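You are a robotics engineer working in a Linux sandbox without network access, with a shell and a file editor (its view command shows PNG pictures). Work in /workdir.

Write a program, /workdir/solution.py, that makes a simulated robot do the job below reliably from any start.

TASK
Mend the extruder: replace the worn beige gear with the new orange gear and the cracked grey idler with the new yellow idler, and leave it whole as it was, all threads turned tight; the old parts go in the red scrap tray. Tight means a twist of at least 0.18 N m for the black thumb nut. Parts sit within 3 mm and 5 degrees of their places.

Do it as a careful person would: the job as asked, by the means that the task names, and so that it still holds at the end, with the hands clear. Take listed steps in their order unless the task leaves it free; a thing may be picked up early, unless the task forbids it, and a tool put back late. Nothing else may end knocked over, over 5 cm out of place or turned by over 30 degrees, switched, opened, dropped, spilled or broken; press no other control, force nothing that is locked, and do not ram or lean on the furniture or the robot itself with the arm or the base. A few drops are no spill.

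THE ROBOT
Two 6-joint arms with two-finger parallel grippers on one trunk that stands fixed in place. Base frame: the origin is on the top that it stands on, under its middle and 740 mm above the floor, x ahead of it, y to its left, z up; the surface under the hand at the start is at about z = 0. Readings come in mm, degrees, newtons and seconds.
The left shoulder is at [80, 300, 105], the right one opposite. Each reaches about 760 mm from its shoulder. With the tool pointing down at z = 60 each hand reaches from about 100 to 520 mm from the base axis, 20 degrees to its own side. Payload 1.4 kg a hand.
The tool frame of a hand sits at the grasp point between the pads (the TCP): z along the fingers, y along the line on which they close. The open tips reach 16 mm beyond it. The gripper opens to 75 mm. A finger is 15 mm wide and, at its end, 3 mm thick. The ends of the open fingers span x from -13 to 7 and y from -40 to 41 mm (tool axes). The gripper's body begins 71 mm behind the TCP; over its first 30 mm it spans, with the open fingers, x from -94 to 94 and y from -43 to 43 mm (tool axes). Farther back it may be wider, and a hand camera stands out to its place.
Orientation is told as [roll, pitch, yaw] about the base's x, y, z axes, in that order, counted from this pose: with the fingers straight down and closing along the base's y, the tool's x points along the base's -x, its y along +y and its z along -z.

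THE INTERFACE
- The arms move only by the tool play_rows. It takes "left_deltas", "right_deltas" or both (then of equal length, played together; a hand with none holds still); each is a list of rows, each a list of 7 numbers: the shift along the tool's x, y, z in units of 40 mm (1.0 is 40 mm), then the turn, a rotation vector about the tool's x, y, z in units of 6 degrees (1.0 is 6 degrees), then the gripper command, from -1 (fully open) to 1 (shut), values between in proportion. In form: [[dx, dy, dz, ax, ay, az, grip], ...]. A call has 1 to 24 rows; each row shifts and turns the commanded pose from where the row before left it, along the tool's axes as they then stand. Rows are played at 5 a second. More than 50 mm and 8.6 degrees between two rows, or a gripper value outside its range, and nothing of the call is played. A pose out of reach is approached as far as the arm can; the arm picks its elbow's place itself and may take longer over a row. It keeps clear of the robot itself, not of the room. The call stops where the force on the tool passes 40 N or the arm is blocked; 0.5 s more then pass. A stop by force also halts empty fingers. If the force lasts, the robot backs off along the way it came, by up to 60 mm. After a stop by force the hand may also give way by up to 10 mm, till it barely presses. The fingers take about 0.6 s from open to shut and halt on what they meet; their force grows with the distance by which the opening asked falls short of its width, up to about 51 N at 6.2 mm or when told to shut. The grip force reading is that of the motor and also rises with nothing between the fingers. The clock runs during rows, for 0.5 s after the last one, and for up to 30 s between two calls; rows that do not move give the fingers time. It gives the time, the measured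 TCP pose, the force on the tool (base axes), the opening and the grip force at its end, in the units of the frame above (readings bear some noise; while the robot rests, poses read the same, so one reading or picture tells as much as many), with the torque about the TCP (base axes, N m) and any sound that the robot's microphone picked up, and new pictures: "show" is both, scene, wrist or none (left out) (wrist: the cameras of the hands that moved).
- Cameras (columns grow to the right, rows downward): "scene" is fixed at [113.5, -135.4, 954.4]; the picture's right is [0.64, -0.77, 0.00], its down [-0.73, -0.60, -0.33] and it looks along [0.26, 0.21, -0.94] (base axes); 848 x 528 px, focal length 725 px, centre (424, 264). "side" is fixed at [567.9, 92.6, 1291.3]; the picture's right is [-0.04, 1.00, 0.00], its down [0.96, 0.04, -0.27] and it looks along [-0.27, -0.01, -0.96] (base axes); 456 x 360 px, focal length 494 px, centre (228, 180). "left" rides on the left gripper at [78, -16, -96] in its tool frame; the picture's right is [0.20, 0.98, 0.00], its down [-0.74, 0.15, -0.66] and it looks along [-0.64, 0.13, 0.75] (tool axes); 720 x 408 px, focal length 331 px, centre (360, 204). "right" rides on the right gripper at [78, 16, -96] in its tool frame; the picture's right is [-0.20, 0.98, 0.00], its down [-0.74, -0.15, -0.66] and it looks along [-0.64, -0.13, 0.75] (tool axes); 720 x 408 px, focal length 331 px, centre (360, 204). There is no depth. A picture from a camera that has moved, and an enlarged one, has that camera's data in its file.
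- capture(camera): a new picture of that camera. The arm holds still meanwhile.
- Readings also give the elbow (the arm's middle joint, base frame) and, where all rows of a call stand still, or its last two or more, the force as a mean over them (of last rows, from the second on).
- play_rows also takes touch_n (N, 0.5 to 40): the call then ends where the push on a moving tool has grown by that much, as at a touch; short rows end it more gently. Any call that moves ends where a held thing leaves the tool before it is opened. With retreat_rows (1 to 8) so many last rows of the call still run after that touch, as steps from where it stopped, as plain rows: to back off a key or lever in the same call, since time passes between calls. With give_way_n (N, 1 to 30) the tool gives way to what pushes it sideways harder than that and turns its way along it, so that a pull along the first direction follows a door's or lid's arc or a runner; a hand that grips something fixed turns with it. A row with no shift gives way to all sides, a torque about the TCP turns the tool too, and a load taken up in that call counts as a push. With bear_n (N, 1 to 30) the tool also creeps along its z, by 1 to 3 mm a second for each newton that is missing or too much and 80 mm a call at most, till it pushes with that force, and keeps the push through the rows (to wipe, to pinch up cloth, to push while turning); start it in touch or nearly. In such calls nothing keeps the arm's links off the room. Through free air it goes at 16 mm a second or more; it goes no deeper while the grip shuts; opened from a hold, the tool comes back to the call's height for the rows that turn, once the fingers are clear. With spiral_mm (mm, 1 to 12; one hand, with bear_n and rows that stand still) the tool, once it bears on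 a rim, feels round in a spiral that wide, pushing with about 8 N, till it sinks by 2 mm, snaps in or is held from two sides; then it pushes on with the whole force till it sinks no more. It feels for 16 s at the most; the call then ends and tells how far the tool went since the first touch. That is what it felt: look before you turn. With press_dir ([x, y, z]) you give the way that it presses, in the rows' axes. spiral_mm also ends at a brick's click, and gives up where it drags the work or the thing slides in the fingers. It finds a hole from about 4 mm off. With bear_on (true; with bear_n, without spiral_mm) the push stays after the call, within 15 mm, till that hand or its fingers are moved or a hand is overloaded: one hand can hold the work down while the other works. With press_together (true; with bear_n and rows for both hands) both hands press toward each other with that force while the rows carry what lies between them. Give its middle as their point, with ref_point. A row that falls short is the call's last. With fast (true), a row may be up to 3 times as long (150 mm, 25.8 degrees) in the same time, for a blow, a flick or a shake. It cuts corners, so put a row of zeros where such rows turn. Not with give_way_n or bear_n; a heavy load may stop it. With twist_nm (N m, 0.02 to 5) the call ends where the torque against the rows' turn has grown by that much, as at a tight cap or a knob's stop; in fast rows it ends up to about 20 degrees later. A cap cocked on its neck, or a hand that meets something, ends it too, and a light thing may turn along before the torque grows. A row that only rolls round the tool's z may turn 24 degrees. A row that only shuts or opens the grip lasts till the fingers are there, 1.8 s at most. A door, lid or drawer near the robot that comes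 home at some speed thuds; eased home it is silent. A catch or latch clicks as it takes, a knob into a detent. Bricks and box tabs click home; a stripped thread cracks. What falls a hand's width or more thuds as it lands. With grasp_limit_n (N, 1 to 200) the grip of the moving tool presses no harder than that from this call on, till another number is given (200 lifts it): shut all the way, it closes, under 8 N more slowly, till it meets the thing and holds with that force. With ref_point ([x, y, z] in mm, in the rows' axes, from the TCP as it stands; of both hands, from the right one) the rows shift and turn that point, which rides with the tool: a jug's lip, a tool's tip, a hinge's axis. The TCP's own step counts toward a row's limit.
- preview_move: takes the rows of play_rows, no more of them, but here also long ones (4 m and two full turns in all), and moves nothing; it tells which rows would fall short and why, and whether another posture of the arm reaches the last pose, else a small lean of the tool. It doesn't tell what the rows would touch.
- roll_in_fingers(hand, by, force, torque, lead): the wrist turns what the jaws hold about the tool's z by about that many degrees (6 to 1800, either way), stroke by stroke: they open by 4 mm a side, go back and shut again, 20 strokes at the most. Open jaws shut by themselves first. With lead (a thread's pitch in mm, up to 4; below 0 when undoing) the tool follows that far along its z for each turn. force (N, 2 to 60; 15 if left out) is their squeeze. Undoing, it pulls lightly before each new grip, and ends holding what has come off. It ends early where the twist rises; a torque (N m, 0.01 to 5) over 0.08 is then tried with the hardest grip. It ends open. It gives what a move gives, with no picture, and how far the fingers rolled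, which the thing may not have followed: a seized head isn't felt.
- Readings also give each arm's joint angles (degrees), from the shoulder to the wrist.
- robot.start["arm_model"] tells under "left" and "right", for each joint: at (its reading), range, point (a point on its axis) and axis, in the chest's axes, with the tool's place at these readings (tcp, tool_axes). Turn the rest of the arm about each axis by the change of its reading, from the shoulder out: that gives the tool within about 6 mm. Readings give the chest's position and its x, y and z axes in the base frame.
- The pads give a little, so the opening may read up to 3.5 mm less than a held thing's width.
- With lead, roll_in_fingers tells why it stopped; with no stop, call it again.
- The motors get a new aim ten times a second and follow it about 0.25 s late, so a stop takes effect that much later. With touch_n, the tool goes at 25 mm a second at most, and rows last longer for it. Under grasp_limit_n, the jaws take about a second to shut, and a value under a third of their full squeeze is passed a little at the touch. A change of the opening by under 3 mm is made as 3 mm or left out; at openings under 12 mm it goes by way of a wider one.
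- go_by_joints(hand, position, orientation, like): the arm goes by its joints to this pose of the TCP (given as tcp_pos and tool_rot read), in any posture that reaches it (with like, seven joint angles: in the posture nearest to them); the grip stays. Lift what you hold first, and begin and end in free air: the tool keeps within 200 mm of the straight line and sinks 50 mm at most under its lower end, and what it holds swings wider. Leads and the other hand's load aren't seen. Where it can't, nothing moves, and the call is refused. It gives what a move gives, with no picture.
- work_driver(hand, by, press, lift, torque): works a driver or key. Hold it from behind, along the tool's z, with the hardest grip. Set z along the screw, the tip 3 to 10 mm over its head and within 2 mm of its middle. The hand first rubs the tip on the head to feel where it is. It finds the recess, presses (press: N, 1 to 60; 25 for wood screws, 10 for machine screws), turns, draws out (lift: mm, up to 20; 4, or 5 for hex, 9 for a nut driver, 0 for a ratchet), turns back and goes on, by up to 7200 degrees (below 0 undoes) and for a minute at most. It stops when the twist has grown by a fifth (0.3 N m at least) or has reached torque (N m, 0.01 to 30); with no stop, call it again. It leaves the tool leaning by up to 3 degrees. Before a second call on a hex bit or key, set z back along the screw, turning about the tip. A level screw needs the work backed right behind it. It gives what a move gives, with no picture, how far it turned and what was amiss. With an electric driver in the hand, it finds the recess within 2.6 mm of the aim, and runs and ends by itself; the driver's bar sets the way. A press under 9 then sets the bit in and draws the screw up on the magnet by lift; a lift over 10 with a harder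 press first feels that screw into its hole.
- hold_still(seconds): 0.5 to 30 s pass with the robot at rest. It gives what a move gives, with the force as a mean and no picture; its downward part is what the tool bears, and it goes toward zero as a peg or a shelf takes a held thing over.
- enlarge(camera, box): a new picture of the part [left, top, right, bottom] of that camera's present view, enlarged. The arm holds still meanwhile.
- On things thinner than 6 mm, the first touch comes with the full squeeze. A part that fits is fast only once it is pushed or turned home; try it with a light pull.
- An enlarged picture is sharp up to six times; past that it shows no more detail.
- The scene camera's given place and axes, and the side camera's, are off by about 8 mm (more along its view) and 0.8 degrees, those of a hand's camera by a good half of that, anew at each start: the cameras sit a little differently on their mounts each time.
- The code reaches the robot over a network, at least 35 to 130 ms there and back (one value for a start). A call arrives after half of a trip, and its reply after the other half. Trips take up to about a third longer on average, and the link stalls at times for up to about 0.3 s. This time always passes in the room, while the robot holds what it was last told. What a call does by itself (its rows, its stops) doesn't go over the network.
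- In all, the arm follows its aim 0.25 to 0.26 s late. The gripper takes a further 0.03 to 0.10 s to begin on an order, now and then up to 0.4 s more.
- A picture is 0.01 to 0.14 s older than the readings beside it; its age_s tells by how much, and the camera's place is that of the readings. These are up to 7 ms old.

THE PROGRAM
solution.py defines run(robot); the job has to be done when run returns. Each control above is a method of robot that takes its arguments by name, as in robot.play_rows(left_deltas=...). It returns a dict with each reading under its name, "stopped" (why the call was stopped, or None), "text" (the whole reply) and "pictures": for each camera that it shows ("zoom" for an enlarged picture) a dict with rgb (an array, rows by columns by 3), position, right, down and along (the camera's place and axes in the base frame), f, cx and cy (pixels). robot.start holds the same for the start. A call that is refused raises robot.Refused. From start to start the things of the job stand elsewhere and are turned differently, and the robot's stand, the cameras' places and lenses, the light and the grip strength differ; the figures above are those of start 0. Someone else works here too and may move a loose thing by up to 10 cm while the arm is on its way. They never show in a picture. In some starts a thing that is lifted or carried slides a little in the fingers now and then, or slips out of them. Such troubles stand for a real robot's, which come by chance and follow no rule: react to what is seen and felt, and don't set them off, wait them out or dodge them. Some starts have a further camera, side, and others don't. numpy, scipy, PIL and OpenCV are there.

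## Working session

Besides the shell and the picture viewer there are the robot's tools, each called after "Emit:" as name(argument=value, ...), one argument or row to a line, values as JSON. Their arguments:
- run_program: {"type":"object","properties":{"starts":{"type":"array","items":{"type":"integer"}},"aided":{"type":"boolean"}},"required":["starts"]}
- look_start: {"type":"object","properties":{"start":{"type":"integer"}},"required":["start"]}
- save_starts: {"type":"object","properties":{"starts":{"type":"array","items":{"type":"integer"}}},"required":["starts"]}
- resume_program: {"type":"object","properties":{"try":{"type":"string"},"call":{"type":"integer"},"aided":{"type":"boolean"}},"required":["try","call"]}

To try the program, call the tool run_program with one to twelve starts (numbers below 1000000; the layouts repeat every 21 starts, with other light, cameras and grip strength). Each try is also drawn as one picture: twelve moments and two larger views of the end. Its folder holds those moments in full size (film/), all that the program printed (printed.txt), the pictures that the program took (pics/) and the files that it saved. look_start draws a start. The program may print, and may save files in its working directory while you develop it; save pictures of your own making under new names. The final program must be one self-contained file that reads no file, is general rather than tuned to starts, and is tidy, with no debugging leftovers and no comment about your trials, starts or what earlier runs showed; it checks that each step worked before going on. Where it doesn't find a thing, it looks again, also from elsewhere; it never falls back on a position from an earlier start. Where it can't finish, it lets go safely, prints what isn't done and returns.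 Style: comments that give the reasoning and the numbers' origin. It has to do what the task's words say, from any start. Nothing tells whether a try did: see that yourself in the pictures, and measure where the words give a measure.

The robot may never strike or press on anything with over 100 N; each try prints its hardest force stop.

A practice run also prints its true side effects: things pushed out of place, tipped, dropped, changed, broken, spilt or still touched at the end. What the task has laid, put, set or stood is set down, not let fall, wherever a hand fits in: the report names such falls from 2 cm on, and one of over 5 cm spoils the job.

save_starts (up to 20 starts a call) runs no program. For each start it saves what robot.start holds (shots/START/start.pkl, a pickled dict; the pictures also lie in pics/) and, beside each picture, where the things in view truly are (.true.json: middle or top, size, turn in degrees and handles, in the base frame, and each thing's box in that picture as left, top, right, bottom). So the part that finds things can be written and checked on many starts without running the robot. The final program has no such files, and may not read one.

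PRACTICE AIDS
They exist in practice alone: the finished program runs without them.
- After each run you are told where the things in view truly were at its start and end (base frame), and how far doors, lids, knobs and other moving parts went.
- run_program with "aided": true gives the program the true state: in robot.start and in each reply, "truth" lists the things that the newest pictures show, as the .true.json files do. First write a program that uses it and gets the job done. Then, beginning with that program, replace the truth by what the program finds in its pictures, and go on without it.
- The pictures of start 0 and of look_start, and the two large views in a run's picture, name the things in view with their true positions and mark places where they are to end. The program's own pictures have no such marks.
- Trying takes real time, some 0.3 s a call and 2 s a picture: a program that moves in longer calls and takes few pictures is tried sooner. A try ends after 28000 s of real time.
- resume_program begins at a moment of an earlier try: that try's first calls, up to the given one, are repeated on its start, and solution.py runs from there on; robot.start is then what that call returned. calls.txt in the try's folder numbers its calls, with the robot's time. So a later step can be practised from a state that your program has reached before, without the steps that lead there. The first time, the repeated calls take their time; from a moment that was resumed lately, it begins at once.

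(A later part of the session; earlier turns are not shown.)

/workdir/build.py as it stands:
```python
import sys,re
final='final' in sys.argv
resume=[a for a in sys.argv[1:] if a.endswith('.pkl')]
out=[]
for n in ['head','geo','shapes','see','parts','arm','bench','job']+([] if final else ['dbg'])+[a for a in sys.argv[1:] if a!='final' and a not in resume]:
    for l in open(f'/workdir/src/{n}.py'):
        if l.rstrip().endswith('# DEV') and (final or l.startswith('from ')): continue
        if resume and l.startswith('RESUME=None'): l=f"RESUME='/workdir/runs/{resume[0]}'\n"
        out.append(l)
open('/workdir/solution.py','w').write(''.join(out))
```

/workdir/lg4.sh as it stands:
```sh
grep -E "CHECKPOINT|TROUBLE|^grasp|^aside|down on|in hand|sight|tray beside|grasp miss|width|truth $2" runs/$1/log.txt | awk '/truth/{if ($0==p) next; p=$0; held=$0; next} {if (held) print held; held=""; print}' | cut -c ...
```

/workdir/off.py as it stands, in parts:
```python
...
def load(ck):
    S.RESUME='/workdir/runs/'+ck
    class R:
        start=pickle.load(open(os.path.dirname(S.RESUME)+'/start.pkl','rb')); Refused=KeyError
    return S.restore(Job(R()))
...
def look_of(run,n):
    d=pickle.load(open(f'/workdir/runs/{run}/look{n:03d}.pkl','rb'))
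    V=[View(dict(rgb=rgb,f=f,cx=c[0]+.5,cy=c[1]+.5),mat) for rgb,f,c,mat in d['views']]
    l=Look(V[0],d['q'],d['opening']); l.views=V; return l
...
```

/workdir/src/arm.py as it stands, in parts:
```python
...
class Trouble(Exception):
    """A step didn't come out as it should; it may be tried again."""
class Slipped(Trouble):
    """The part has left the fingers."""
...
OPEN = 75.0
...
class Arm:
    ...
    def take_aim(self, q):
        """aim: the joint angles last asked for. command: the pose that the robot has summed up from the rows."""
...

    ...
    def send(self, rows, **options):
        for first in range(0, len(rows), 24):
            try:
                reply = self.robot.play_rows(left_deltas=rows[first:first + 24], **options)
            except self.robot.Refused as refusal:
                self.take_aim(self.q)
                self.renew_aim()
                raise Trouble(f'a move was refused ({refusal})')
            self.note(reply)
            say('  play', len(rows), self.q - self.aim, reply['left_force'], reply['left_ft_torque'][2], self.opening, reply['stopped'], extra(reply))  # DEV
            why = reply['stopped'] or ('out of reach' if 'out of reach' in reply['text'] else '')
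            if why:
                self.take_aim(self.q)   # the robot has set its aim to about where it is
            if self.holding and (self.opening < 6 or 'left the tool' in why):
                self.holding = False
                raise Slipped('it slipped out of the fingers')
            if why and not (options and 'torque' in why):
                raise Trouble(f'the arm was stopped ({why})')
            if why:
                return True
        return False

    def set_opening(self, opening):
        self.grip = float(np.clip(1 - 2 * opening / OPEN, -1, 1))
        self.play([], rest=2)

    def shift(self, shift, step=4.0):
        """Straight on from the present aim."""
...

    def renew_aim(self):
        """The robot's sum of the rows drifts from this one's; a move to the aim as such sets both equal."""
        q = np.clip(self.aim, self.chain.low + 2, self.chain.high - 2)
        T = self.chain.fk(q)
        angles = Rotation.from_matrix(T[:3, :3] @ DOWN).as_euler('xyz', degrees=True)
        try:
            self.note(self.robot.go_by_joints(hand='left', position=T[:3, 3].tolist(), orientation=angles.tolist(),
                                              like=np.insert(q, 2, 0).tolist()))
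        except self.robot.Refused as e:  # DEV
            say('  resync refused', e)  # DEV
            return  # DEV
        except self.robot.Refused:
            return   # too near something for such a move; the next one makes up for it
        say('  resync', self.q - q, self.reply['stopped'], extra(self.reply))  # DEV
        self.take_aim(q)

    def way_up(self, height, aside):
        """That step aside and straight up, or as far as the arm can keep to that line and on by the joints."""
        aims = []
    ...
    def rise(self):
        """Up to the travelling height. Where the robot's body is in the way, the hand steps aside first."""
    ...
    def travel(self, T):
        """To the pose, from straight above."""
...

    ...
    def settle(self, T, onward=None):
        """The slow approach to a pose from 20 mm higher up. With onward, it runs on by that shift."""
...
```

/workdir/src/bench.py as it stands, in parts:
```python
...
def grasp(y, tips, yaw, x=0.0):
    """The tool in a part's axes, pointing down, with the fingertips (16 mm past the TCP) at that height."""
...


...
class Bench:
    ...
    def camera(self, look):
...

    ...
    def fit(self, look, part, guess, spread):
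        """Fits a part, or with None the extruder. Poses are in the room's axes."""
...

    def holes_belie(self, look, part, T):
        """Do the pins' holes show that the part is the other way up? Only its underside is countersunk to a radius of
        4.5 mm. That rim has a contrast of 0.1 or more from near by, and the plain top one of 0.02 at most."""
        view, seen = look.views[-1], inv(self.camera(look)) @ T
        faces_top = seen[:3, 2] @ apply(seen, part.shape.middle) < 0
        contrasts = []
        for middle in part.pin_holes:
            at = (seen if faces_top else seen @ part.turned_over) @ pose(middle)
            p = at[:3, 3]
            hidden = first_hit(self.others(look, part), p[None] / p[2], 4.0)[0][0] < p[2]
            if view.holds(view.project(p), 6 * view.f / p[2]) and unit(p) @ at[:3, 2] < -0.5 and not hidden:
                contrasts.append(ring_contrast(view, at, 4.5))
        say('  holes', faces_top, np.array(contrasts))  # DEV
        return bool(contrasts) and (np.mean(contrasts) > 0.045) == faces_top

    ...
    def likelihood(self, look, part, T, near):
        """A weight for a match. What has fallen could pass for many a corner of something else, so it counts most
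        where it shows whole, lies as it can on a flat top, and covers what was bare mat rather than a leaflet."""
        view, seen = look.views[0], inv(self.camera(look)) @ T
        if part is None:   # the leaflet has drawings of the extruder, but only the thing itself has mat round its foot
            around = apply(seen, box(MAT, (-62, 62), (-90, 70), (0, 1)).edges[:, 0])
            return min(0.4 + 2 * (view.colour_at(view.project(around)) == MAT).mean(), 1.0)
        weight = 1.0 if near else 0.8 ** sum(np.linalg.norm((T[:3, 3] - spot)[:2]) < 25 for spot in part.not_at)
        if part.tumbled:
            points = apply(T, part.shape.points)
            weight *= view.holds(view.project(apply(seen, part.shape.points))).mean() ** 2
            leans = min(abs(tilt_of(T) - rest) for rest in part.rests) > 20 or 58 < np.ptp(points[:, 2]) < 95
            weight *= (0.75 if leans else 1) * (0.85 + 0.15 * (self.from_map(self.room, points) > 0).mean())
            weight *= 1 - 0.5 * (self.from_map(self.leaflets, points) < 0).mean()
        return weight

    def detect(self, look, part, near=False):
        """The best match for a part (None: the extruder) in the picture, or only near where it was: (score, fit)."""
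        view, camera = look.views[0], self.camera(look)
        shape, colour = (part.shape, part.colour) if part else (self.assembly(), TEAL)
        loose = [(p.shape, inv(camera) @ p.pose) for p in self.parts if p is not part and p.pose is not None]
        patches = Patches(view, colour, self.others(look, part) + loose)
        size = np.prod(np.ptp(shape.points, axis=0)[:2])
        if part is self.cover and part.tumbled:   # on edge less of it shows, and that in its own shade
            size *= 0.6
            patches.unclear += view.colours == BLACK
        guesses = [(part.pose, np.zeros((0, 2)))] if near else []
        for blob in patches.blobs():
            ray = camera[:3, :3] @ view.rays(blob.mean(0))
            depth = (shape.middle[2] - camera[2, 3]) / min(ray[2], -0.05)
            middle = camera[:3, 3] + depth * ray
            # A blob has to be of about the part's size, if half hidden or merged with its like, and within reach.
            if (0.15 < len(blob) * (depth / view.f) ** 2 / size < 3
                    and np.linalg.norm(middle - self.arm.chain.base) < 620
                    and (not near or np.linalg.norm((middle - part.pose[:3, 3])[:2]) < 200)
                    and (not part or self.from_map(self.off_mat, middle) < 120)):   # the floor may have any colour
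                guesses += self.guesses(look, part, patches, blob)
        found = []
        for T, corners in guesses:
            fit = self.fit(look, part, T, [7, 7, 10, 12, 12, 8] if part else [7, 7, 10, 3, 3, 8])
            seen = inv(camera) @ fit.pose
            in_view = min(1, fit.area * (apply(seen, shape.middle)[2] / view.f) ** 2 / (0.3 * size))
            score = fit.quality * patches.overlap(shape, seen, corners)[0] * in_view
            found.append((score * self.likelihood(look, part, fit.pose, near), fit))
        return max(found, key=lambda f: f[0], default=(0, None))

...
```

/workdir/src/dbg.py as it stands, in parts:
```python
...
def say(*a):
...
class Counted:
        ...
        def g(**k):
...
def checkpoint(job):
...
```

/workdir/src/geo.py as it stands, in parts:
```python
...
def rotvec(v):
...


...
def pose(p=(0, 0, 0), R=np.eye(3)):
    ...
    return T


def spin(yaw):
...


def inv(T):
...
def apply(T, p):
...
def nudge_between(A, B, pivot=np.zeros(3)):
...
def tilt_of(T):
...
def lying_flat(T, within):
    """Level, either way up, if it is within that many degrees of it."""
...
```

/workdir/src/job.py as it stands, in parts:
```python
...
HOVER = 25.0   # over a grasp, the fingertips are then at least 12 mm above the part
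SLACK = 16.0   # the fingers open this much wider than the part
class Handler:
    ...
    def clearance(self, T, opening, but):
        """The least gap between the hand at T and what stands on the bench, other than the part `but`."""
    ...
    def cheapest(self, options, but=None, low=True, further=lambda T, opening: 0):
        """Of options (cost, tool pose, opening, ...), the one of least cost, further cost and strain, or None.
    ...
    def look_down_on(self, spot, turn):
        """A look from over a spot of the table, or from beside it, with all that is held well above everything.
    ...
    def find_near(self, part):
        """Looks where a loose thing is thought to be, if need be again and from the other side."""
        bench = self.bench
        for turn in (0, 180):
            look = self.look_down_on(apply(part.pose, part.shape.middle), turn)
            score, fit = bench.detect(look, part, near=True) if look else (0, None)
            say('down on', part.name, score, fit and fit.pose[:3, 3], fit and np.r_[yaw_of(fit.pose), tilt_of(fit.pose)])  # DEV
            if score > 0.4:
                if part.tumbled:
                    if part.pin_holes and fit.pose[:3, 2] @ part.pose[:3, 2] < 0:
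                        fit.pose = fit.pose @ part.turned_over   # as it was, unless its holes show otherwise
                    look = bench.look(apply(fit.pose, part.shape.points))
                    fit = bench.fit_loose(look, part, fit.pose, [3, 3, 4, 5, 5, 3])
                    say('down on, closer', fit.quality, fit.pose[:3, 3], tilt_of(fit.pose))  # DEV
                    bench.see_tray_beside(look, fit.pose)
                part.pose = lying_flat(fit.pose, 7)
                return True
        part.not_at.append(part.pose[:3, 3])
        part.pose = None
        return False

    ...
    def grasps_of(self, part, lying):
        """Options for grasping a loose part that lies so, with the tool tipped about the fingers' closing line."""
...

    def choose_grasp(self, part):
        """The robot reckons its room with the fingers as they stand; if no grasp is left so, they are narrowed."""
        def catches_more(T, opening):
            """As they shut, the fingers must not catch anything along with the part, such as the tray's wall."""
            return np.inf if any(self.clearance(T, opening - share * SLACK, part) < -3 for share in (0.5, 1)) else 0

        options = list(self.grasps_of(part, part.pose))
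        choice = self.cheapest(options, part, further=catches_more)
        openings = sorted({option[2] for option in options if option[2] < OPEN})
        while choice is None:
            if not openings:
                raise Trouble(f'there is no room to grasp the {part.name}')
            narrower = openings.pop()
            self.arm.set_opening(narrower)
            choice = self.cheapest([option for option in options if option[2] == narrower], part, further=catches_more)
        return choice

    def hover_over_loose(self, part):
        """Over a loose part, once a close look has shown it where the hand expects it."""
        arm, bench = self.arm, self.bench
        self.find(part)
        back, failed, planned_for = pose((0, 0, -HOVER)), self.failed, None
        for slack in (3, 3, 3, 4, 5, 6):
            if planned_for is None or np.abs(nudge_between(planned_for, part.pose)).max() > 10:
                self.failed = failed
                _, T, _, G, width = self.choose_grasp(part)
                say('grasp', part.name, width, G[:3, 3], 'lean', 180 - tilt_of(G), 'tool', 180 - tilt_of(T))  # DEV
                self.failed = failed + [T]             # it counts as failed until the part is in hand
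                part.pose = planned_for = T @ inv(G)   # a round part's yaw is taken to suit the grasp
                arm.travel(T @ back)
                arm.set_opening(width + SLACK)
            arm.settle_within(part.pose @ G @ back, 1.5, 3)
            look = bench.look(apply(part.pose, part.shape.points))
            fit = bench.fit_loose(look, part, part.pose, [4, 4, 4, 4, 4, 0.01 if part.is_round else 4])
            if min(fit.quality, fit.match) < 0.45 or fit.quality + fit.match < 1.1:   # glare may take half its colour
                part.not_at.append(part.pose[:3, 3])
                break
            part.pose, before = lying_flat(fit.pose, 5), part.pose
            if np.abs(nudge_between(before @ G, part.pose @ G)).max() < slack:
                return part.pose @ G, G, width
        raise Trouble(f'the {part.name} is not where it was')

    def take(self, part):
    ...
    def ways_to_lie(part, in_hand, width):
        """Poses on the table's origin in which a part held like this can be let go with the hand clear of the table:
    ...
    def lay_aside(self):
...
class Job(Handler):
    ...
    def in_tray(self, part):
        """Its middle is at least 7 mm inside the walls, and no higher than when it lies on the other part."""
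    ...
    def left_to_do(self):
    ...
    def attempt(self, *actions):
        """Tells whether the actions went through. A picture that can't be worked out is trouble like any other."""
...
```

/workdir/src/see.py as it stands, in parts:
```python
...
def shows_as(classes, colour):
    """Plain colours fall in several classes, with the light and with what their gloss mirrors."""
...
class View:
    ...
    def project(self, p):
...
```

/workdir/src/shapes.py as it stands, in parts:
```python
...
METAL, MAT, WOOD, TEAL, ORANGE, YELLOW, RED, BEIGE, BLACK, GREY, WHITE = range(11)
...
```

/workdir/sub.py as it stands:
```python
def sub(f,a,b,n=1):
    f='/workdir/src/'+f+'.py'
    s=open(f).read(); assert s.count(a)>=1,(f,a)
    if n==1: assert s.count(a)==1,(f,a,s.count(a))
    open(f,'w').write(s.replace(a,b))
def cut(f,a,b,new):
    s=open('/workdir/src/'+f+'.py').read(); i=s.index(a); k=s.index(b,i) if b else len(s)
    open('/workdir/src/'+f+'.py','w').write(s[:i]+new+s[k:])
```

View /tmp/t45.png

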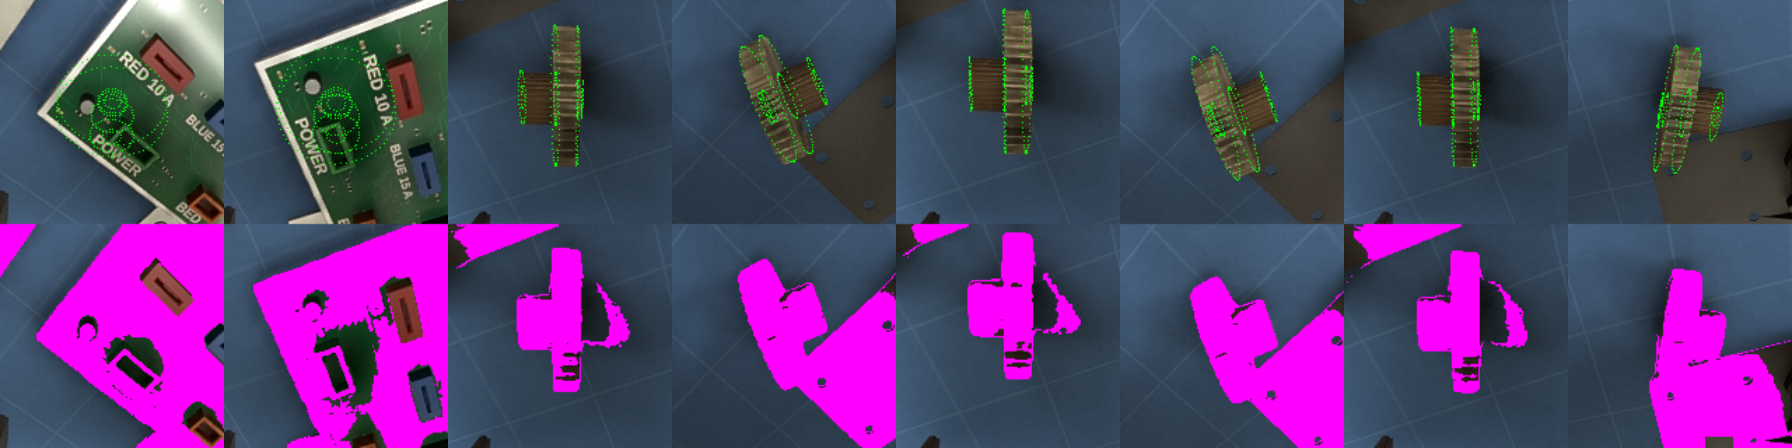

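```bash
cd /workdir && python3 - <<'E'
from sub import sub
import re
s=open('src/job.py').read()
a=s.index("    def choose_grasp(self, part):"); b=s.index("    def hover_over_loose(self, part):")
s=s[:a]+'''    def choose_grasp(self, part):
        def try_out(T, opening):
            """As they shut, the fingers must not catch anything along with the part, such as the tray's wall.
            If they don't, they are set to that opening, because the robot reckons its room with them as they stand."""
            if any(self.clearance(T, opening - share * SLACK, part) < -3 for share in (0.5, 1)):
                return np.inf
            if abs(self.arm.opening - min(opening, OPEN)) > 3:
                self.arm.set_opening(opening)
            return 0

        choice = self.cheapest(self.grasps_of(part, part.pose), part, further=try_out)
        if choice is None:
            raise Trouble(f'there is no room to grasp the {part.name}')
        return choice

'''+s[b:]
open('src/job.py','w').write(s)
sub('bench',"""for rest in part.rests) > 20 or 58 < np.ptp(points[:, 2]) < 95""","""for rest in (90, *part.rests)) > 20 or 58 < np.ptp(points[:, 2]) < 95""")
sub('bench',"""        if part is self.cover and part.tumbled:   # on edge less of it shows, and that in its own shade
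            size *= 0.6
            patches.unclear += view.colours == BLACK
""","""        if part and part.tumbled and (part.toothed or part is self.cover):   # on edge, little of a flat part shows
            size *= 0.6
        if part is self.cover and part.tumbled:   # in its own shade it looks black
            patches.unclear += view.colours == BLACK
""")
sub('arm',"""            if self.holding and (self.opening < 6 or 'left the tool' in why):
                self.holding = False
                raise Slipped('it slipped out of the fingers')
""","""            self.check_for_slip()
""")
sub('arm',"""    def set_opening(self, opening):""","""    def check_for_slip(self):
        if self.holding and (self.opening < 6 or 'left the tool' in (self.reply['stopped'] or '')):
            self.holding = False
            raise Trouble('a part slipped out of the fingers')

    def set_opening(self, opening):""")
sub('arm',"""  # DEV
        self.take_aim(q)

    def way_up""","""  # DEV
        self.take_aim(self.q if self.reply['stopped'] else q)
        self.check_for_slip()

    def way_up""")
E
grep -n "Slipped" src/*.py
```

```text
src/arm.py:12:class Slipped(Trouble):
```

```bash
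cd /workdir && python3 - <<'E'
from sub import sub
sub('arm','''class Slipped(Trouble):
    """The part has left the fingers."""


''','')
E
cat > src/exp.py <<'E'
_restore=restore
def restore(job):
    job=_restore(job); count=[0]; b=job.bench
    job.attempt(job.recover)
    _step=job.step
    def step():
        count[0]+=1
        if count[0]>3 or job.in_tray(b.old_gear) and not b.held: raise SystemExit
        _step()
    job.step=step
    return job
E
python3 build.py 078_start129/ck313.pkl exp; sed -n 310,318p runs/078_start129/calls.txt
```

```text
310 490.2 s go_by_joints
311 491.8 s play_rows
312 493.6 s play_rows
313 494.8 s play_rows
314 497.3 s play_rows
315 497.4 s capture
316 497.5 s enlarge
317 498.0 s preview_move
318 500.1 s play_rows
```

Emit:
resume_program(
  try="078_start129",
  call=316,
)

```text
start 129: the program ran to its end; ended at 619 s after 98 calls; force stops 0; side effects: none; picture: runs/079_start129/film.png
truly, at the start (base frame, mm): orange gear middle [164.0, 465.0, 12.0], turned 23.0 degrees; yellow idler middle [370.0, 591.0, 6.0], turned 160.0 degrees; extruder cover middle [280.0, 320.0, 84.0], turned -90.0 degrees; black thumb nut middle [280.0, 330.0, 94.0], turned -90.0 degrees; worn beige gear middle [280.0, 330.0, 67.0], turned -90.0 degrees; cracked grey idler middle [280.0, 355.0, 73.0], turned -90.0 degrees; red scrap tray top [295.0, 172.0, 4.0], turned -90.0 degrees; black terminal plug middle [354.0, -308.0, 18.0], turned -90.0 degrees; motor pinion middle [280.0, 295.0, 60.0], turned to 0.0 degrees (shut 0.0, open 360.0); green terminal plug middle [312.0, -282.0, 18.0], turned -90.0 degrees; orange terminal plug middle [312.0, -334.0, 18.0], turned -90.0 degrees; plug holder middle [290.0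, -308.0, 8.0], turned -90.0 degrees; grey relay middle [268.0, -282.0, 23.0], turned -90.0 degrees; memory stick middle [268.0, -334.0, 28.0], turned -90.0 degrees; extruder leaflet middle [574.0, 381.0, 133.0], turned -76.0 degrees; red scrap tray middle [295.0, 172.0, 12.0], turned -90.0 degrees
truly, at the end (base frame, mm): orange gear middle [164.0, 465.0, 12.0], turned 23.0 degrees; yellow idler middle [370.0, 591.0, 6.0], turned 160.0 degrees; extruder cover middle [115.0, 530.0, 4.0], turned 10.0 degrees; black thumb nut middle [148.0, 40.0, 7.0], turned -113.0 degrees; worn beige gear middle [261.0, 160.0, 16.0], turned -112.0 degrees; cracked grey idler middle [324.0, 171.0, 10.0], turned -91.0 degrees; red scrap tray top [301.0, 169.0, 4.0], turned -89.0 degrees; black terminal plug middle [354.0, -308.0, 18.0], turned -90.0 degrees; red scrap tray middle [301.0, 169.0, 12.0], turned -89.0 degrees; green terminal plug middle [312.0, -282.0, 18.0], turned -90.0 degrees; orange terminal plug middle [312.0, -334.0, 18.0], turned -90.0 degrees; stepper driver middle [290.0, 74.0, 18.0], turned -90.0 degrees; motor pinion middle [280.0, 295.0, 60.0], turned to 0.0 degrees (shut 0.0, open 360.0); stepper driver middle [340.0, 74.0, 18.0], turned -90.0 degrees; plug holder middle [290.0, -308.0, 8.0], turned -90.0 degrees; grey relay middle [268.0, -282.0, 23.0], turned -90.0 degrees
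truly, parts that move: motor pinion turns from 0 (shut) to 360 (open) degrees: 0 at the start, 0 to 0 on the way, 0 at the end
```

```bash
cd /workdir && sh lg4.sh 079_start129 black 40; grep -c preview runs/079_start129/log.txt
```

```text
down on old gear 0.33 [252.73 -57.81  19.33] [-57.08 152.68]
down on old gear 0.39 [254.68 -59.11  11.83] [-25.77 163.42]
sight old gear 0.48 [289.33 163.54   7.22] [ 0.46 16.84]
down on old gear 0.56 [284.85 164.25  16.33] [  7.82 166.38]
down on, closer 0.77 [286.49 166.97  12.57] 19.21
tray beside 0.70 [307.57 169.29   3.8 ] [307.33 169.     3.43] 0.49
grasp old gear 20 [-0.   -3.34 28.96] lean 15.00 tool 7.65
  grasp miss 0.44 [ 0.51 -0.02 -0.44  0.06  0.27  0.03]
  width 18.80
  in hand old gear 0.70 [-3.82  0.02 29.86] [  0.51 -10.76  -0.36]
CHECKPOINT call 383 t 588.50 stack [] held old gear real 261.44
down on scrap tray 0.90 [307.89 168.31   3.91] [-179.98    1.63]
down on scrap tray 0.77 [307.45 167.16   4.51] [-0.04  2.61]
CHECKPOINT call 411 t 618.90 stack [] held None real 292.62
0
```

```bash
cd /workdir && python3 build.py && python3 t45.py && cat > src/exp.py <<'E'
_restore=restore
def restore(job):
    job=_restore(job); b=job.bench; a=job.arm; g=b.old_gear
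    job.attempt(job.recover)
    def go(at):
        g.pose=pose(at)@spin(-18)@pose(R=rotvec(90*X))
        job.look_down_on(apply(g.pose,g.shape.middle),0)
        c,T,op,G,w=job.choose_grasp(g)
        say('grasp',at,c,w,G[:3,3],'lean',180-tilt_of(G),'tool',180-tilt_of(T))
        back=pose((0,0,-HOVER)); a.travel(T@back); a.settle(T@back); a.settle(T@back,onward=HOVER*T[:3,2])
        say('  grasp miss',nudge_between(T,a.tool)); a.shift(25*Z); a.rise()
    for at in ((131,384,27),(136,386,29),(126,378,27)):
        job.attempt(lambda:go(at)); job.attempt(job.recover)
    raise SystemExit
E
python3 build.py 078_start129/ck313.pkl exp
```

```text
37 0.37 q 0.57 ov 0.74 inview 1.86 lik 0.87 match 0.87 [255.42 -55.48  14.67]
40 0.29 q 0.55 ov 0.61 inview 2.0 lik 0.86 match 0.78 [255.1  -57.8   18.85]
48 0.7 q 0.89 ov 0.79 inview 0.63 lik 1.0 match 0.91 [132.65 386.73  35.15]
49 0.58 q 0.79 ov 0.73 inview 0.91 lik 1.0 match 0.99 [133.79 386.92  24.12]
52 0.75 q 0.97 ov 0.77 inview 0.64 lik 1.0 match 0.91 [133.18 385.09  33.68]
53 0.6 q 0.83 ov 0.72 inview 0.81 lik 1.0 match 0.97 [138.83 383.71  35.83]
60 0.75 q 0.96 ov 0.83 inview 0.64 lik 1.0 match 0.91 [132.74 385.28  33.81]
61 0.51 q 0.81 ov 0.63 inview 0.79 lik 1.0 match 0.99 [136.55 386.54  34.5 ]
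```

Emit:
resume_program(
  try="078_start129",
  call=316,
)

```text
start 129: the program ran to its end; ended at 541 s after 76 calls; force stops 0; side effects: ext gear old was dropped, not set down; picture: runs/080_start129/film.png
truly, at the start (base frame, mm): orange gear middle [164.0, 465.0, 12.0], turned 23.0 degrees; yellow idler middle [370.0, 591.0, 6.0], turned 160.0 degrees; extruder cover middle [280.0, 320.0, 84.0], turned -90.0 degrees; black thumb nut middle [280.0, 330.0, 94.0], turned -90.0 degrees; worn beige gear middle [280.0, 330.0, 67.0], turned -90.0 degrees; cracked grey idler middle [280.0, 355.0, 73.0], turned -90.0 degrees; red scrap tray top [295.0, 172.0, 4.0], turned -90.0 degrees; black terminal plug middle [354.0, -308.0, 18.0], turned -90.0 degrees; motor pinion middle [280.0, 295.0, 60.0], turned to 0.0 degrees (shut 0.0, open 360.0); green terminal plug middle [312.0, -282.0, 18.0], turned -90.0 degrees; orange terminal plug middle [312.0, -334.0, 18.0], turned -90.0 degrees; plug holder middle [290.0, -308.0, 8.0], turned -90.0 degrees; grey relay middle [268.0, -282.0, 23.0], turned -90.0 degrees; memory stick middle [268.0, -334.0, 28.0], turned -90.0 degrees; extruder leaflet middle [574.0, 381.0, 133.0], turned -76.0 degrees; red scrap tray middle [295.0, 172.0, 12.0], turned -90.0 degrees
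truly, at the end (base frame, mm): orange gear middle [164.0, 465.0, 12.0], turned 23.0 degrees; yellow idler middle [370.0, 591.0, 6.0], turned 160.0 degrees; extruder cover middle [115.0, 530.0, 4.0], turned 10.0 degrees; black thumb nut middle [148.0, 40.0, 7.0], turned -113.0 degrees; worn beige gear middle [275.0, 168.0, 24.0], turned -119.0 degrees; cracked grey idler middle [322.0, 172.0, 10.0], turned -89.0 degrees; red scrap tray top [301.0, 170.0, 4.0], turned -90.0 degrees; black terminal plug middle [354.0, -308.0, 18.0], turned -90.0 degrees; green terminal plug middle [312.0, -282.0, 18.0], turned -90.0 degrees; orange terminal plug middle [312.0, -334.0, 18.0], turned -90.0 degrees; motor pinion middle [280.0, 295.0, 60.0], turned to 0.0 degrees (shut 0.0, open 360.0); plug holder middle [290.0, -308.0, 8.0], turned -90.0 degrees; grey relay middle [268.0, -282.0, 23.0], turned -90.0 degrees; memory stick middle [268.0, -334.0, 28.0], turned -90.0 degrees; fan bridge middle [425.0, -130.0, 23.0], turned -90.0 degrees; red fuse middle [228.0, -282.0, 16.0], turned -90.0 degrees
truly, parts that move: motor pinion turns from 0 (shut) to 360 (open) degrees: 0 at the start, 0 to 0 on the way, 0 at the end
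Trouble: there is no room to grasp the old gear
Trouble: there is no room to grasp the old gear
Trouble: there is no room to grasp the old gear
```

```bash
cd /workdir && sh lg4.sh 080_start129 black 40; grep -c preview runs/080_start129/log.txt
```

```text
TROUBLE there is no room to grasp the old gear 
TROUBLE there is no room to grasp the old gear 
TROUBLE there is no room to grasp the old gear 
39
```

```bash
cd /workdir && python3 - <<'E'
from sub import sub
sub('bench','''def by_faces(G):
''','''def face_grasps(radius, middle, width, depth):
    """For a round part that has rolled so near something that there is no room for its other grasps: the fingers
    reach that deep over its rim, whose middle lies that far along its axis."""
    on_edge = pose((0, middle, radius), rotvec(90 * X))
    return [(inv(on_edge) @ grasp(0, 2 * radius - depth, yaw), width, 100) for yaw in (0, 180)]


def by_faces(G):
''')
sub('bench','''    # By its rim. Where it has rolled so near something that there is no room for that, by its faces.
    on_edge = pose((0, 6.5, 12.7), rotvec(90 * X))
    grasps = [(grasp(0, 3, -90), 25.4, 0)] + [(inv(on_edge) @ grasp(0, 4, yaw), 13, 100) for yaw in (0, 180)]
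''','''    grasps = [(grasp(0, 3, -90), 25.4, 0), *face_grasps(12.7, 6.5, 13, 21.4)]
''')
sub('bench','''    grasps = [(grasp(0, 12.5, -90), 20, 0), (grasp(0, 2.3, -90), 53, 8)]   # by the hub, by the rim
''','''    # By the hub, by the rim, or by its faces with the fingertips short of the hub.
    grasps = [(grasp(0, 12.5, -90), 20, 0), (grasp(0, 2.3, -90), 53, 8), *face_grasps(27, 6.3, 8.6, 14)]
''')
sub('bench','''    part.rests = {0: (0, 68), 142: (110, 150), 180: (170, 180)}   # at 142 it lies on its hub and its rim
''','''    part.rests = {0: (0, 68), 90: (88, 92), 142: (110, 150), 180: (170, 180)}   # at 142 it lies on its hub and its rim
''')
sub('bench',"for rest in (90, *part.rests)) > 20","for rest in part.rests) > 20")
sub('job','''        ways = sorted(self.ways_to_lie(part, bench.in_hand, arm.opening), key=lambda way: way[1])[:3]
        options = []
        for (_, cost, lying, _), x, y, yaw in product(ways, range(-48, 49, 8), (-8, 0, 8), range(-180, 180, 30)):
''','''        ways = [(cost + 20 * (part.is_round and rest == 90), lying)   # on edge, a gear could roll
                for rest, cost, lying, _ in self.ways_to_lie(part, bench.in_hand, arm.opening)]
        ways, options = sorted(ways, key=lambda way: way[0])[:3], []
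        for (cost, lying), x, y, yaw in product(ways, range(-48, 49, 8), (-8, 0, 8), range(-180, 180, 30)):
''')
E
python3 build.py 078_start129/ck313.pkl exp
```

```text
(no output)
```

Emit:
resume_program(
  try="078_start129",
  call=316,
)

```text
start 129: the program ran to its end; ended at 576 s after 96 calls; force stops 0; side effects: ext gear old was dropped, not set down; picture: runs/081_start129/film.png
truly, at the start (base frame, mm): orange gear middle [164.0, 465.0, 12.0], turned 23.0 degrees; yellow idler middle [370.0, 591.0, 6.0], turned 160.0 degrees; extruder cover middle [280.0, 320.0, 84.0], turned -90.0 degrees; black thumb nut middle [280.0, 330.0, 94.0], turned -90.0 degrees; worn beige gear middle [280.0, 330.0, 67.0], turned -90.0 degrees; cracked grey idler middle [280.0, 355.0, 73.0], turned -90.0 degrees; red scrap tray top [295.0, 172.0, 4.0], turned -90.0 degrees; black terminal plug middle [354.0, -308.0, 18.0], turned -90.0 degrees; motor pinion middle [280.0, 295.0, 60.0], turned to 0.0 degrees (shut 0.0, open 360.0); green terminal plug middle [312.0, -282.0, 18.0], turned -90.0 degrees; orange terminal plug middle [312.0, -334.0, 18.0], turned -90.0 degrees; plug holder middle [290.0, -308.0, 8.0], turned -90.0 degrees; grey relay middle [268.0, -282.0, 23.0], turned -90.0 degrees; memory stick middle [268.0, -334.0, 28.0], turned -90.0 degrees; extruder leaflet middle [574.0, 381.0, 133.0], turned -76.0 degrees; red scrap tray middle [295.0, 172.0, 12.0], turned -90.0 degrees
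truly, at the end (base frame, mm): orange gear middle [164.0, 465.0, 12.0], turned 23.0 degrees; yellow idler middle [370.0, 591.0, 6.0], turned 160.0 degrees; extruder cover middle [115.0, 530.0, 4.0], turned 10.0 degrees; black thumb nut middle [148.0, 40.0, 7.0], turned -113.0 degrees; worn beige gear middle [275.0, 168.0, 24.0], turned -119.0 degrees; cracked grey idler middle [322.0, 172.0, 10.0], turned -89.0 degrees; red scrap tray top [301.0, 170.0, 4.0], turned -90.0 degrees; black terminal plug middle [354.0, -308.0, 18.0], turned -90.0 degrees; green terminal plug middle [312.0, -282.0, 18.0], turned -90.0 degrees; orange terminal plug middle [312.0, -334.0, 18.0], turned -90.0 degrees; motor pinion middle [280.0, 295.0, 60.0], turned to 0.0 degrees (shut 0.0, open 360.0); plug holder middle [290.0, -308.0, 8.0], turned -90.0 degrees; grey relay middle [268.0, -282.0, 23.0], turned -90.0 degrees; memory stick middle [268.0, -334.0, 28.0], turned -90.0 degrees; fan bridge middle [425.0, -130.0, 23.0], turned -90.0 degrees; red fuse middle [228.0, -282.0, 16.0], turned -90.0 degrees
truly, parts that move: motor pinion turns from 0 (shut) to 360 (open) degrees: 0 at the start, 0 to 0 on the way, 0 at the end
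Trouble: there is no room to grasp the old gear
```

```bash
cd /workdir && sh lg4.sh 081_start129 black 40; grep -c preview runs/081_start129/log.txt
```

```text
grasp (131, 384, 27) 102.64 8.60 [ 0.  29.   6.3] lean 90.00 tool 15.00
  grasp miss [-1.22 -1.64 -0.25  0.39  0.04 -0.43]
grasp (136, 386, 29) 102.64 8.60 [ 0.  29.   6.3] lean 90.00 tool 15.00
  grasp miss [-0.89 -1.62 -0.52  0.22  0.13 -0.53]
TROUBLE there is no room to grasp the old gear 
41
```

```bash
cd /workdir && cat > src/exp.py <<'E'
_restore=restore
def restore(job):
    job=_restore(job); b=job.bench; a=job.arm
    job.attempt(job.recover)
    full=job.grasps_of
    def on_edge(g):
        job.grasps_of=lambda p,l:[(0,*o[1:]) for o in full(p,l) if 135<tilt_of(o[1])<145 and o[4]==20]
        job.take(g); job.grasps_of=full
        r=g.rests; g.rests={90:(88,92)}; job.lay_aside(); g.rests=r; checkpoint(job)
        job.grasps_of=lambda p,l:[o for o in full(p,l) if by_faces(o[3])]
        try: job.take(g)
        finally: job.grasps_of=full
        checkpoint(job)
    job.lay_aside()
    job.attempt(lambda:on_edge(b.old_gear), job.step); job.grasps_of=full; job.attempt(job.recover)
    job.attempt(lambda:on_edge(b.new_gear)); job.grasps_of=full; job.attempt(job.recover)
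    _step=job.step; count=[0]
    def step():
        count[0]+=1
        say('left',job.left_to_do())
        if count[0]>10 or b.new_gear in b.stack: raise SystemExit
        _step()
    job.step=step
    return job
E
python3 build.py 077_start129/ck221.pkl exp; sed -n 219,223p runs/077_start129/calls.txt
```

```text
219 365.2 s go_by_joints
220 365.3 s capture
221 365.4 s enlarge
222 365.7 s preview_move
223 368.3 s play_rows
```

Emit:
resume_program(
  try="077_start129",
  call=221,
)

```text
start 129: the program ran to its end; ended at 447 s after 67 calls; force stops 0; side effects: ext gear is still touched; picture: runs/082_start129/film.png
truly, at the start (base frame, mm): orange gear middle [164.0, 465.0, 12.0], turned 23.0 degrees; yellow idler middle [370.0, 591.0, 6.0], turned 160.0 degrees; extruder cover middle [280.0, 320.0, 84.0], turned -90.0 degrees; black thumb nut middle [280.0, 330.0, 94.0], turned -90.0 degrees; worn beige gear middle [280.0, 330.0, 67.0], turned -90.0 degrees; cracked grey idler middle [280.0, 355.0, 73.0], turned -90.0 degrees; red scrap tray top [295.0, 172.0, 4.0], turned -90.0 degrees; black terminal plug middle [354.0, -308.0, 18.0], turned -90.0 degrees; motor pinion middle [280.0, 295.0, 60.0], turned to 0.0 degrees (shut 0.0, open 360.0); green terminal plug middle [312.0, -282.0, 18.0], turned -90.0 degrees; orange terminal plug middle [312.0, -334.0, 18.0], turned -90.0 degrees; plug holder middle [290.0, -308.0, 8.0], turned -90.0 degrees; grey relay middle [268.0, -282.0, 23.0], turned -90.0 degrees; memory stick middle [268.0, -334.0, 28.0], turned -90.0 degrees; extruder leaflet middle [574.0, 381.0, 133.0], turned -76.0 degrees; red scrap tray middle [295.0, 172.0, 12.0], turned -90.0 degrees
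truly, at the end (base frame, mm): orange gear middle [164.0, 464.0, 135.0], turned 24.0 degrees; yellow idler middle [370.0, 591.0, 6.0], turned 160.0 degrees; extruder cover middle [116.0, 532.0, 4.0], turned 10.0 degrees; black thumb nut middle [147.0, 43.0, 7.0], turned 157.0 degrees; worn beige gear middle [416.0, 278.0, 12.0], turned -85.0 degrees; cracked grey idler middle [317.0, 173.0, 10.0], turned -90.0 degrees; red scrap tray top [295.0, 172.0, 4.0], turned -90.0 degrees; black terminal plug middle [354.0, -308.0, 18.0], turned -90.0 degrees; green terminal plug middle [312.0, -282.0, 18.0], turned -90.0 degrees; orange terminal plug middle [312.0, -334.0, 18.0], turned -90.0 degrees; plug holder middle [290.0, -308.0, 8.0], turned -90.0 degrees; grey relay middle [268.0, -282.0, 23.0], turned -90.0 degrees; memory stick middle [268.0, -334.0, 28.0], turned -90.0 degrees; fan bridge middle [425.0, -130.0, 23.0], turned -90.0 degrees; red fuse middle [228.0, -282.0, 16.0], turned -90.0 degrees; blue fuse middle [228.0, -334.0, 16.0], turned -90.0 degrees
truly, parts that move: motor pinion turns from 0 (shut) to 360 (open) degrees: 0 at the start, 0 to 0 on the way, 0 at the end
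Trouble: the old gear is not where it was
Trouble: there is no room to lay the new gear down
Trouble: there is no room to lay the new gear down
Trouble: there is no room to lay the new gear down
Trouble: there is no room to lay the new gear down
Trouble: there is no room to lay the new gear down
Trouble: there is no room to lay the new gear down
Trouble: there is no room to lay the new gear down
Trouble: there is no room to lay the new gear down
Trouble: there is no room to lay the new gear down
Trouble: there is no room to lay the new gear down
Trouble: there is no room to lay the new gear down
```

```bash
cd /workdir && sh lg4.sh 082_start129 black 80; grep -E "^left|scrapped" runs/082_start129/log.txt | cut -c1-150
```

```text
aside old gear 2.93 [425. 280.   0.] -0.20 tilt 0.00 tool 0.35 20542
down on old gear 0.82 [422.59 274.25 -11.94] [6.19 3.31]
grasp old gear 20 [ 0.    8.67 27.8 ] lean 37.50 tool 37.50
TROUBLE the old gear is not where it was 
down on new gear 0.74 [171.76 465.66   3.38] [-0.56  1.38]
grasp new gear 20 [ 0.    8.67 27.8 ] lean 37.50 tool 37.50
  grasp miss 1.08 [ 1.42 -0.99 -1.08  0.49  0.2  -0.18]
  width 18.80
  in hand new gear 0.69 [ 9.94 -0.42 26.84] [-1.11 37.87 -1.39]
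TROUBLE there is no room to lay the new gear down 
TROUBLE there is no room to lay the new gear down 
CHECKPOINT call 288 t 446.90 stack [] held new gear real 405.69
TROUBLE there is no room to lay the new gear down 
CHECKPOINT call 288 t 446.90 stack [] held new gear real 405.71
TROUBLE there is no room to lay the new gear down 
CHECKPOINT call 288 t 446.90 stack [] held new gear real 405.73
TROUBLE there is no room to lay the new gear down 
CHECKPOINT call 288 t 446.90 stack [] held new gear real 405.75
TROUBLE there is no room to lay the new gear down 
CHECKPOINT call 288 t 446.90 stack [] held new gear real 405.78
TROUBLE there is no room to lay the new gear down 
CHECKPOINT call 288 t 446.90 stack [] held new gear real 405.80
TROUBLE there is no room to lay the new gear down 
CHECKPOINT call 288 t 446.90 stack [] held new gear real 405.82
TROUBLE there is no room to lay the new gear down 
CHECKPOINT call 288 t 446.90 stack [] held new gear real 405.85
TROUBLE there is no room to lay the new gear down 
CHECKPOINT call 288 t 446.90 stack [] held new gear real 405.87
TROUBLE there is no room to lay the new gear down 
CHECKPOINT call 288 t 446.90 stack [] held new gear real 405.90
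left ['the old gear is not in the scrap tray', 'the new gear is not fitted', 'the new idler is not fitted', 'the cover is not fitted', 'the thumb nut 
left ['the old gear is not in the scrap tray', 'the new gear is not fitted', 'the new idler is not fitted', 'the cover is not fitted', 'the thumb nut 
left ['the old gear is not in the scrap tray', 'the new gear is not fitted', 'the new idler is not fitted', 'the cover is not fitted', 'the thumb nut 
left ['the old gear is not in the scrap tray', 'the new gear is not fitted', 'the new idler is not fitted', 'the cover is not fitted', 'the thumb nut 
left ['the old gear is not in the scrap tray', 'the new gear is not fitted', 'the new idler is not fitted', 'the cover is not fitted', 'the thumb nut 
left ['the old gear is not in the scrap tray', 'the new gear is not fitted', 'the new idler is not fitted', 'the cover is not fitted', 'the thumb nut 
left ['the old gear is not in the scrap tray', 'the new gear is not fitted', 'the new idler is not fitted', 'the cover is not fitted', 'the thumb nut 
left ['the old gear is not in the scrap tray', 'the new gear is not fitted', 'the new idler is not fitted', 'the cover is not fitted', 'the thumb nut 
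left ['the old gear is not in the scrap tray', 'the new gear is not fitted', 'the new idler is not fitted', 'the cover is not fitted', 'the thumb nut 
left ['the old gear is not in the scrap tray', 'the new gear is not fitted', 'the new idler is not fitted', 'the cover is not fitted', 'the thumb nut 
left ['the old gear is not in the scrap tray', 'the new gear is not fitted', 'the new idler is not fitted', 'the cover is not fitted', 'the thumb nut 
```

```bash
cd /workdir && python3 - <<'E'
import glob,re,numpy as np
for name in ('old gear','new gear'):
    zs=[]
    for f in sorted(glob.glob('runs/0[3-8]*/log.txt')):
        for l in open(f):
            m=re.match(r'down on '+name+r' ([\d.]+) \[(.*?)\] \[(.*?)\]',l)
            if m and float(m[1])>.55:
                p=list(map(float,m[2].split())); t=list(map(float,m[3].split()))
                if t[1]<8: zs.append(p[2])
    print(name,len(zs),np.sort(np.round(zs))[::max(1,len(zs)//30)])
E
awk '/^grasp old gear/{p=1} p{print} /TROUBLE/{exit}' runs/082_start129/log.txt | grep -E "fit|LOOK" | cut -c1-150
```

```text
old gear 10 [-12.  -4.  -3.  -3.  -3.  12.  14.  16.  47.  49.]
new gear 75 [-10.  -8.  -7.  -7.  -6.  -2.   0.   0.   1.   2.   2.   2.   2.   3.
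   3.   3.   3.   3.   3.   3.   3.   4.   4.   4.   4.   4.   4.   4.
   4.   5.  12.  12.  13.  13.  14.  15.  15.  17.]
LOOK 26 t 407.30 tcp [419.97 299.16  36.12]
  fit 26 old gear q 0.27 n 329 match 0.04 area 5071 [ 0.19  3.97 -3.22  1.05 -0.86  1.14]
```

```bash
cd /workdir && python3 build.py && cat > t46.py <<'E'
from off import *
run='082_start129'
j=load('077_start129/ck221.pkl'); b=j.bench; g=b.old_gear; b.held=None
ims=[]
for n in (25,26):
    l=look_of(run,n); v=l.views[0]
    q,seen=pickle.load(open(f'/workdir/runs/{run}/fits{n:03d}.pkl','rb'))['old gear']
    im=v.rgb.astype(np.uint8).copy(); m=im.copy(); m[shows_as(v.colours,BEIGE)]=(255,0,255)
    for u in v.project(apply(seen,g.shape.points)).astype(int): cv2.circle(im,tuple(u),0,(0,255,0))
    ims.append(np.hstack([im,m]))
cv2.imwrite('/tmp/t45.png',np.vstack(ims)[...,::-1])
E
python3 t46.py
```

```text
(no output)
```

View /tmp/t45.png

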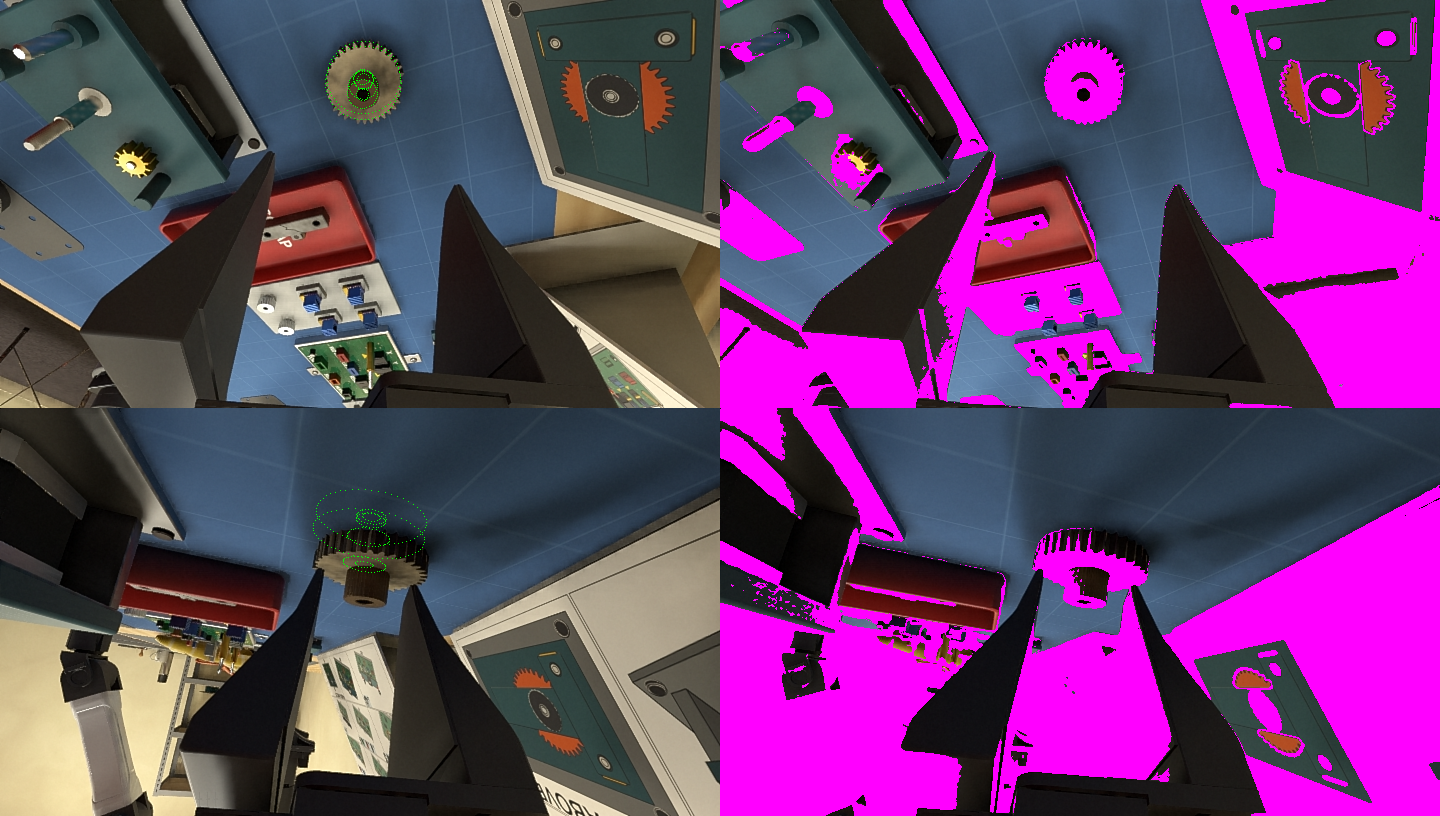

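```bash
cd /workdir && python3 - <<'E'
from sub import sub
sub('job','''                part.pose = lying_flat(fit.pose, 7)
                return True''','''                part.pose = bench.above_table(look, part, lying_flat(fit.pose, 7))
                return True''')
sub('bench','''    def holes_belie(self''','''    def above_table(self, look, part, T):
        """A picture tells distance least well. What seems sunk into the table by over 2 mm is really nearer."""
        sunk, back = -2 - apply(T, part.shape.points)[:, 2].min(), (self.camera(look) - T)[:3, 3]
        return pose(max(sunk, 0) * back / back[2]) @ T

    def holes_belie(self''')
E
cat > src/exp.py <<'E'
_restore=restore
def restore(job):
    job=_restore(job); b=job.bench; a=job.arm
    job.attempt(job.recover)
    full=job.grasps_of
    def on_edge(g):
        r=g.rests
        try:
            ok=lambda o:any(w[0]==90 and w[1]<8 for w in job.ways_to_lie(g,inv(o[3]),o[4]))
            job.grasps_of=lambda p,l:[(0,*o[1:]) for o in full(p,l) if 140<tilt_of(o[1])<152 and ok(o)]
            job.take(g); job.grasps_of=full
            g.rests={90:(88,92)}; job.lay_aside(); g.rests=r; checkpoint(job)
            job.grasps_of=lambda p,l:[o for o in full(p,l) if by_faces(o[3])]
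            job.take(g)
        finally: job.grasps_of=full; g.rests=r
        checkpoint(job)
    job.lay_aside()
    job.attempt(lambda:on_edge(b.old_gear), job.step); job.attempt(job.recover)
    if b.held: job.step()
    job.attempt(lambda:on_edge(b.new_gear)); job.attempt(job.recover)
    _step=job.step; count=[0]
    def step():
        count[0]+=1
        say('left',job.left_to_do())
        if count[0]>10 or b.new_gear in b.stack: raise SystemExit
        _step()
    job.step=step
    return job
E
python3 build.py 077_start129/ck221.pkl exp
```

```text
(no output)
```

Emit:
resume_program(
  try="077_start129",
  call=221,
)

```text
start 129: the program ran to its end; ended at 640 s after 211 calls; force stops 0; side effects: none; picture: runs/083_start129/film.png
truly, at the start (base frame, mm): orange gear middle [164.0, 465.0, 12.0], turned 23.0 degrees; yellow idler middle [370.0, 591.0, 6.0], turned 160.0 degrees; extruder cover middle [280.0, 320.0, 84.0], turned -90.0 degrees; black thumb nut middle [280.0, 330.0, 94.0], turned -90.0 degrees; worn beige gear middle [280.0, 330.0, 67.0], turned -90.0 degrees; cracked grey idler middle [280.0, 355.0, 73.0], turned -90.0 degrees; red scrap tray top [295.0, 172.0, 4.0], turned -90.0 degrees; black terminal plug middle [354.0, -308.0, 18.0], turned -90.0 degrees; motor pinion middle [280.0, 295.0, 60.0], turned to 0.0 degrees (shut 0.0, open 360.0); green terminal plug middle [312.0, -282.0, 18.0], turned -90.0 degrees; orange terminal plug middle [312.0, -334.0, 18.0], turned -90.0 degrees; plug holder middle [290.0, -308.0, 8.0], turned -90.0 degrees; grey relay middle [268.0, -282.0, 23.0], turned -90.0 degrees; memory stick middle [268.0, -334.0, 28.0], turned -90.0 degrees; extruder leaflet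 middle [574.0, 381.0, 133.0], turned -76.0 degrees; red scrap tray middle [295.0, 172.0, 12.0], turned -90.0 degrees
truly, at the end (base frame, mm): orange gear middle [280.0, 330.0, 67.0], turned 165.0 degrees; yellow idler middle [370.0, 591.0, 6.0], turned 160.0 degrees; extruder cover middle [116.0, 532.0, 4.0], turned 10.0 degrees; black thumb nut middle [147.0, 43.0, 7.0], turned 157.0 degrees; worn beige gear middle [258.0, 185.0, 31.0], turned -149.0 degrees; cracked grey idler middle [317.0, 172.0, 10.0], turned -90.0 degrees; red scrap tray top [295.0, 172.0, 4.0], turned -90.0 degrees; motor pinion middle [280.0, 295.0, 60.0], turned to 0.0 degrees (shut 0.0, open 360.0); black terminal plug middle [354.0, -308.0, 18.0], turned -90.0 degrees; green terminal plug middle [312.0, -282.0, 18.0], turned -90.0 degrees; orange terminal plug middle [312.0, -334.0, 18.0], turned -90.0 degrees; plug holder middle [290.0, -308.0, 8.0], turned -90.0 degrees; grey relay middle [268.0, -282.0, 23.0], turned -90.0 degrees; memory stick middle [268.0, -334.0, 28.0], turned -90.0 degrees; spares board middle [293.0, 485.0, 11.0], turned -91.0 degrees; red scrap tray middle [295.0, 172.0, 12.0], turned -90.0 degrees
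truly, parts that move: motor pinion turns from 0 (shut) to 360 (open) degrees: 0 at the start, 0 to 0 on the way, 0 at the end
Trouble: the fingers did not close on the new gear
```

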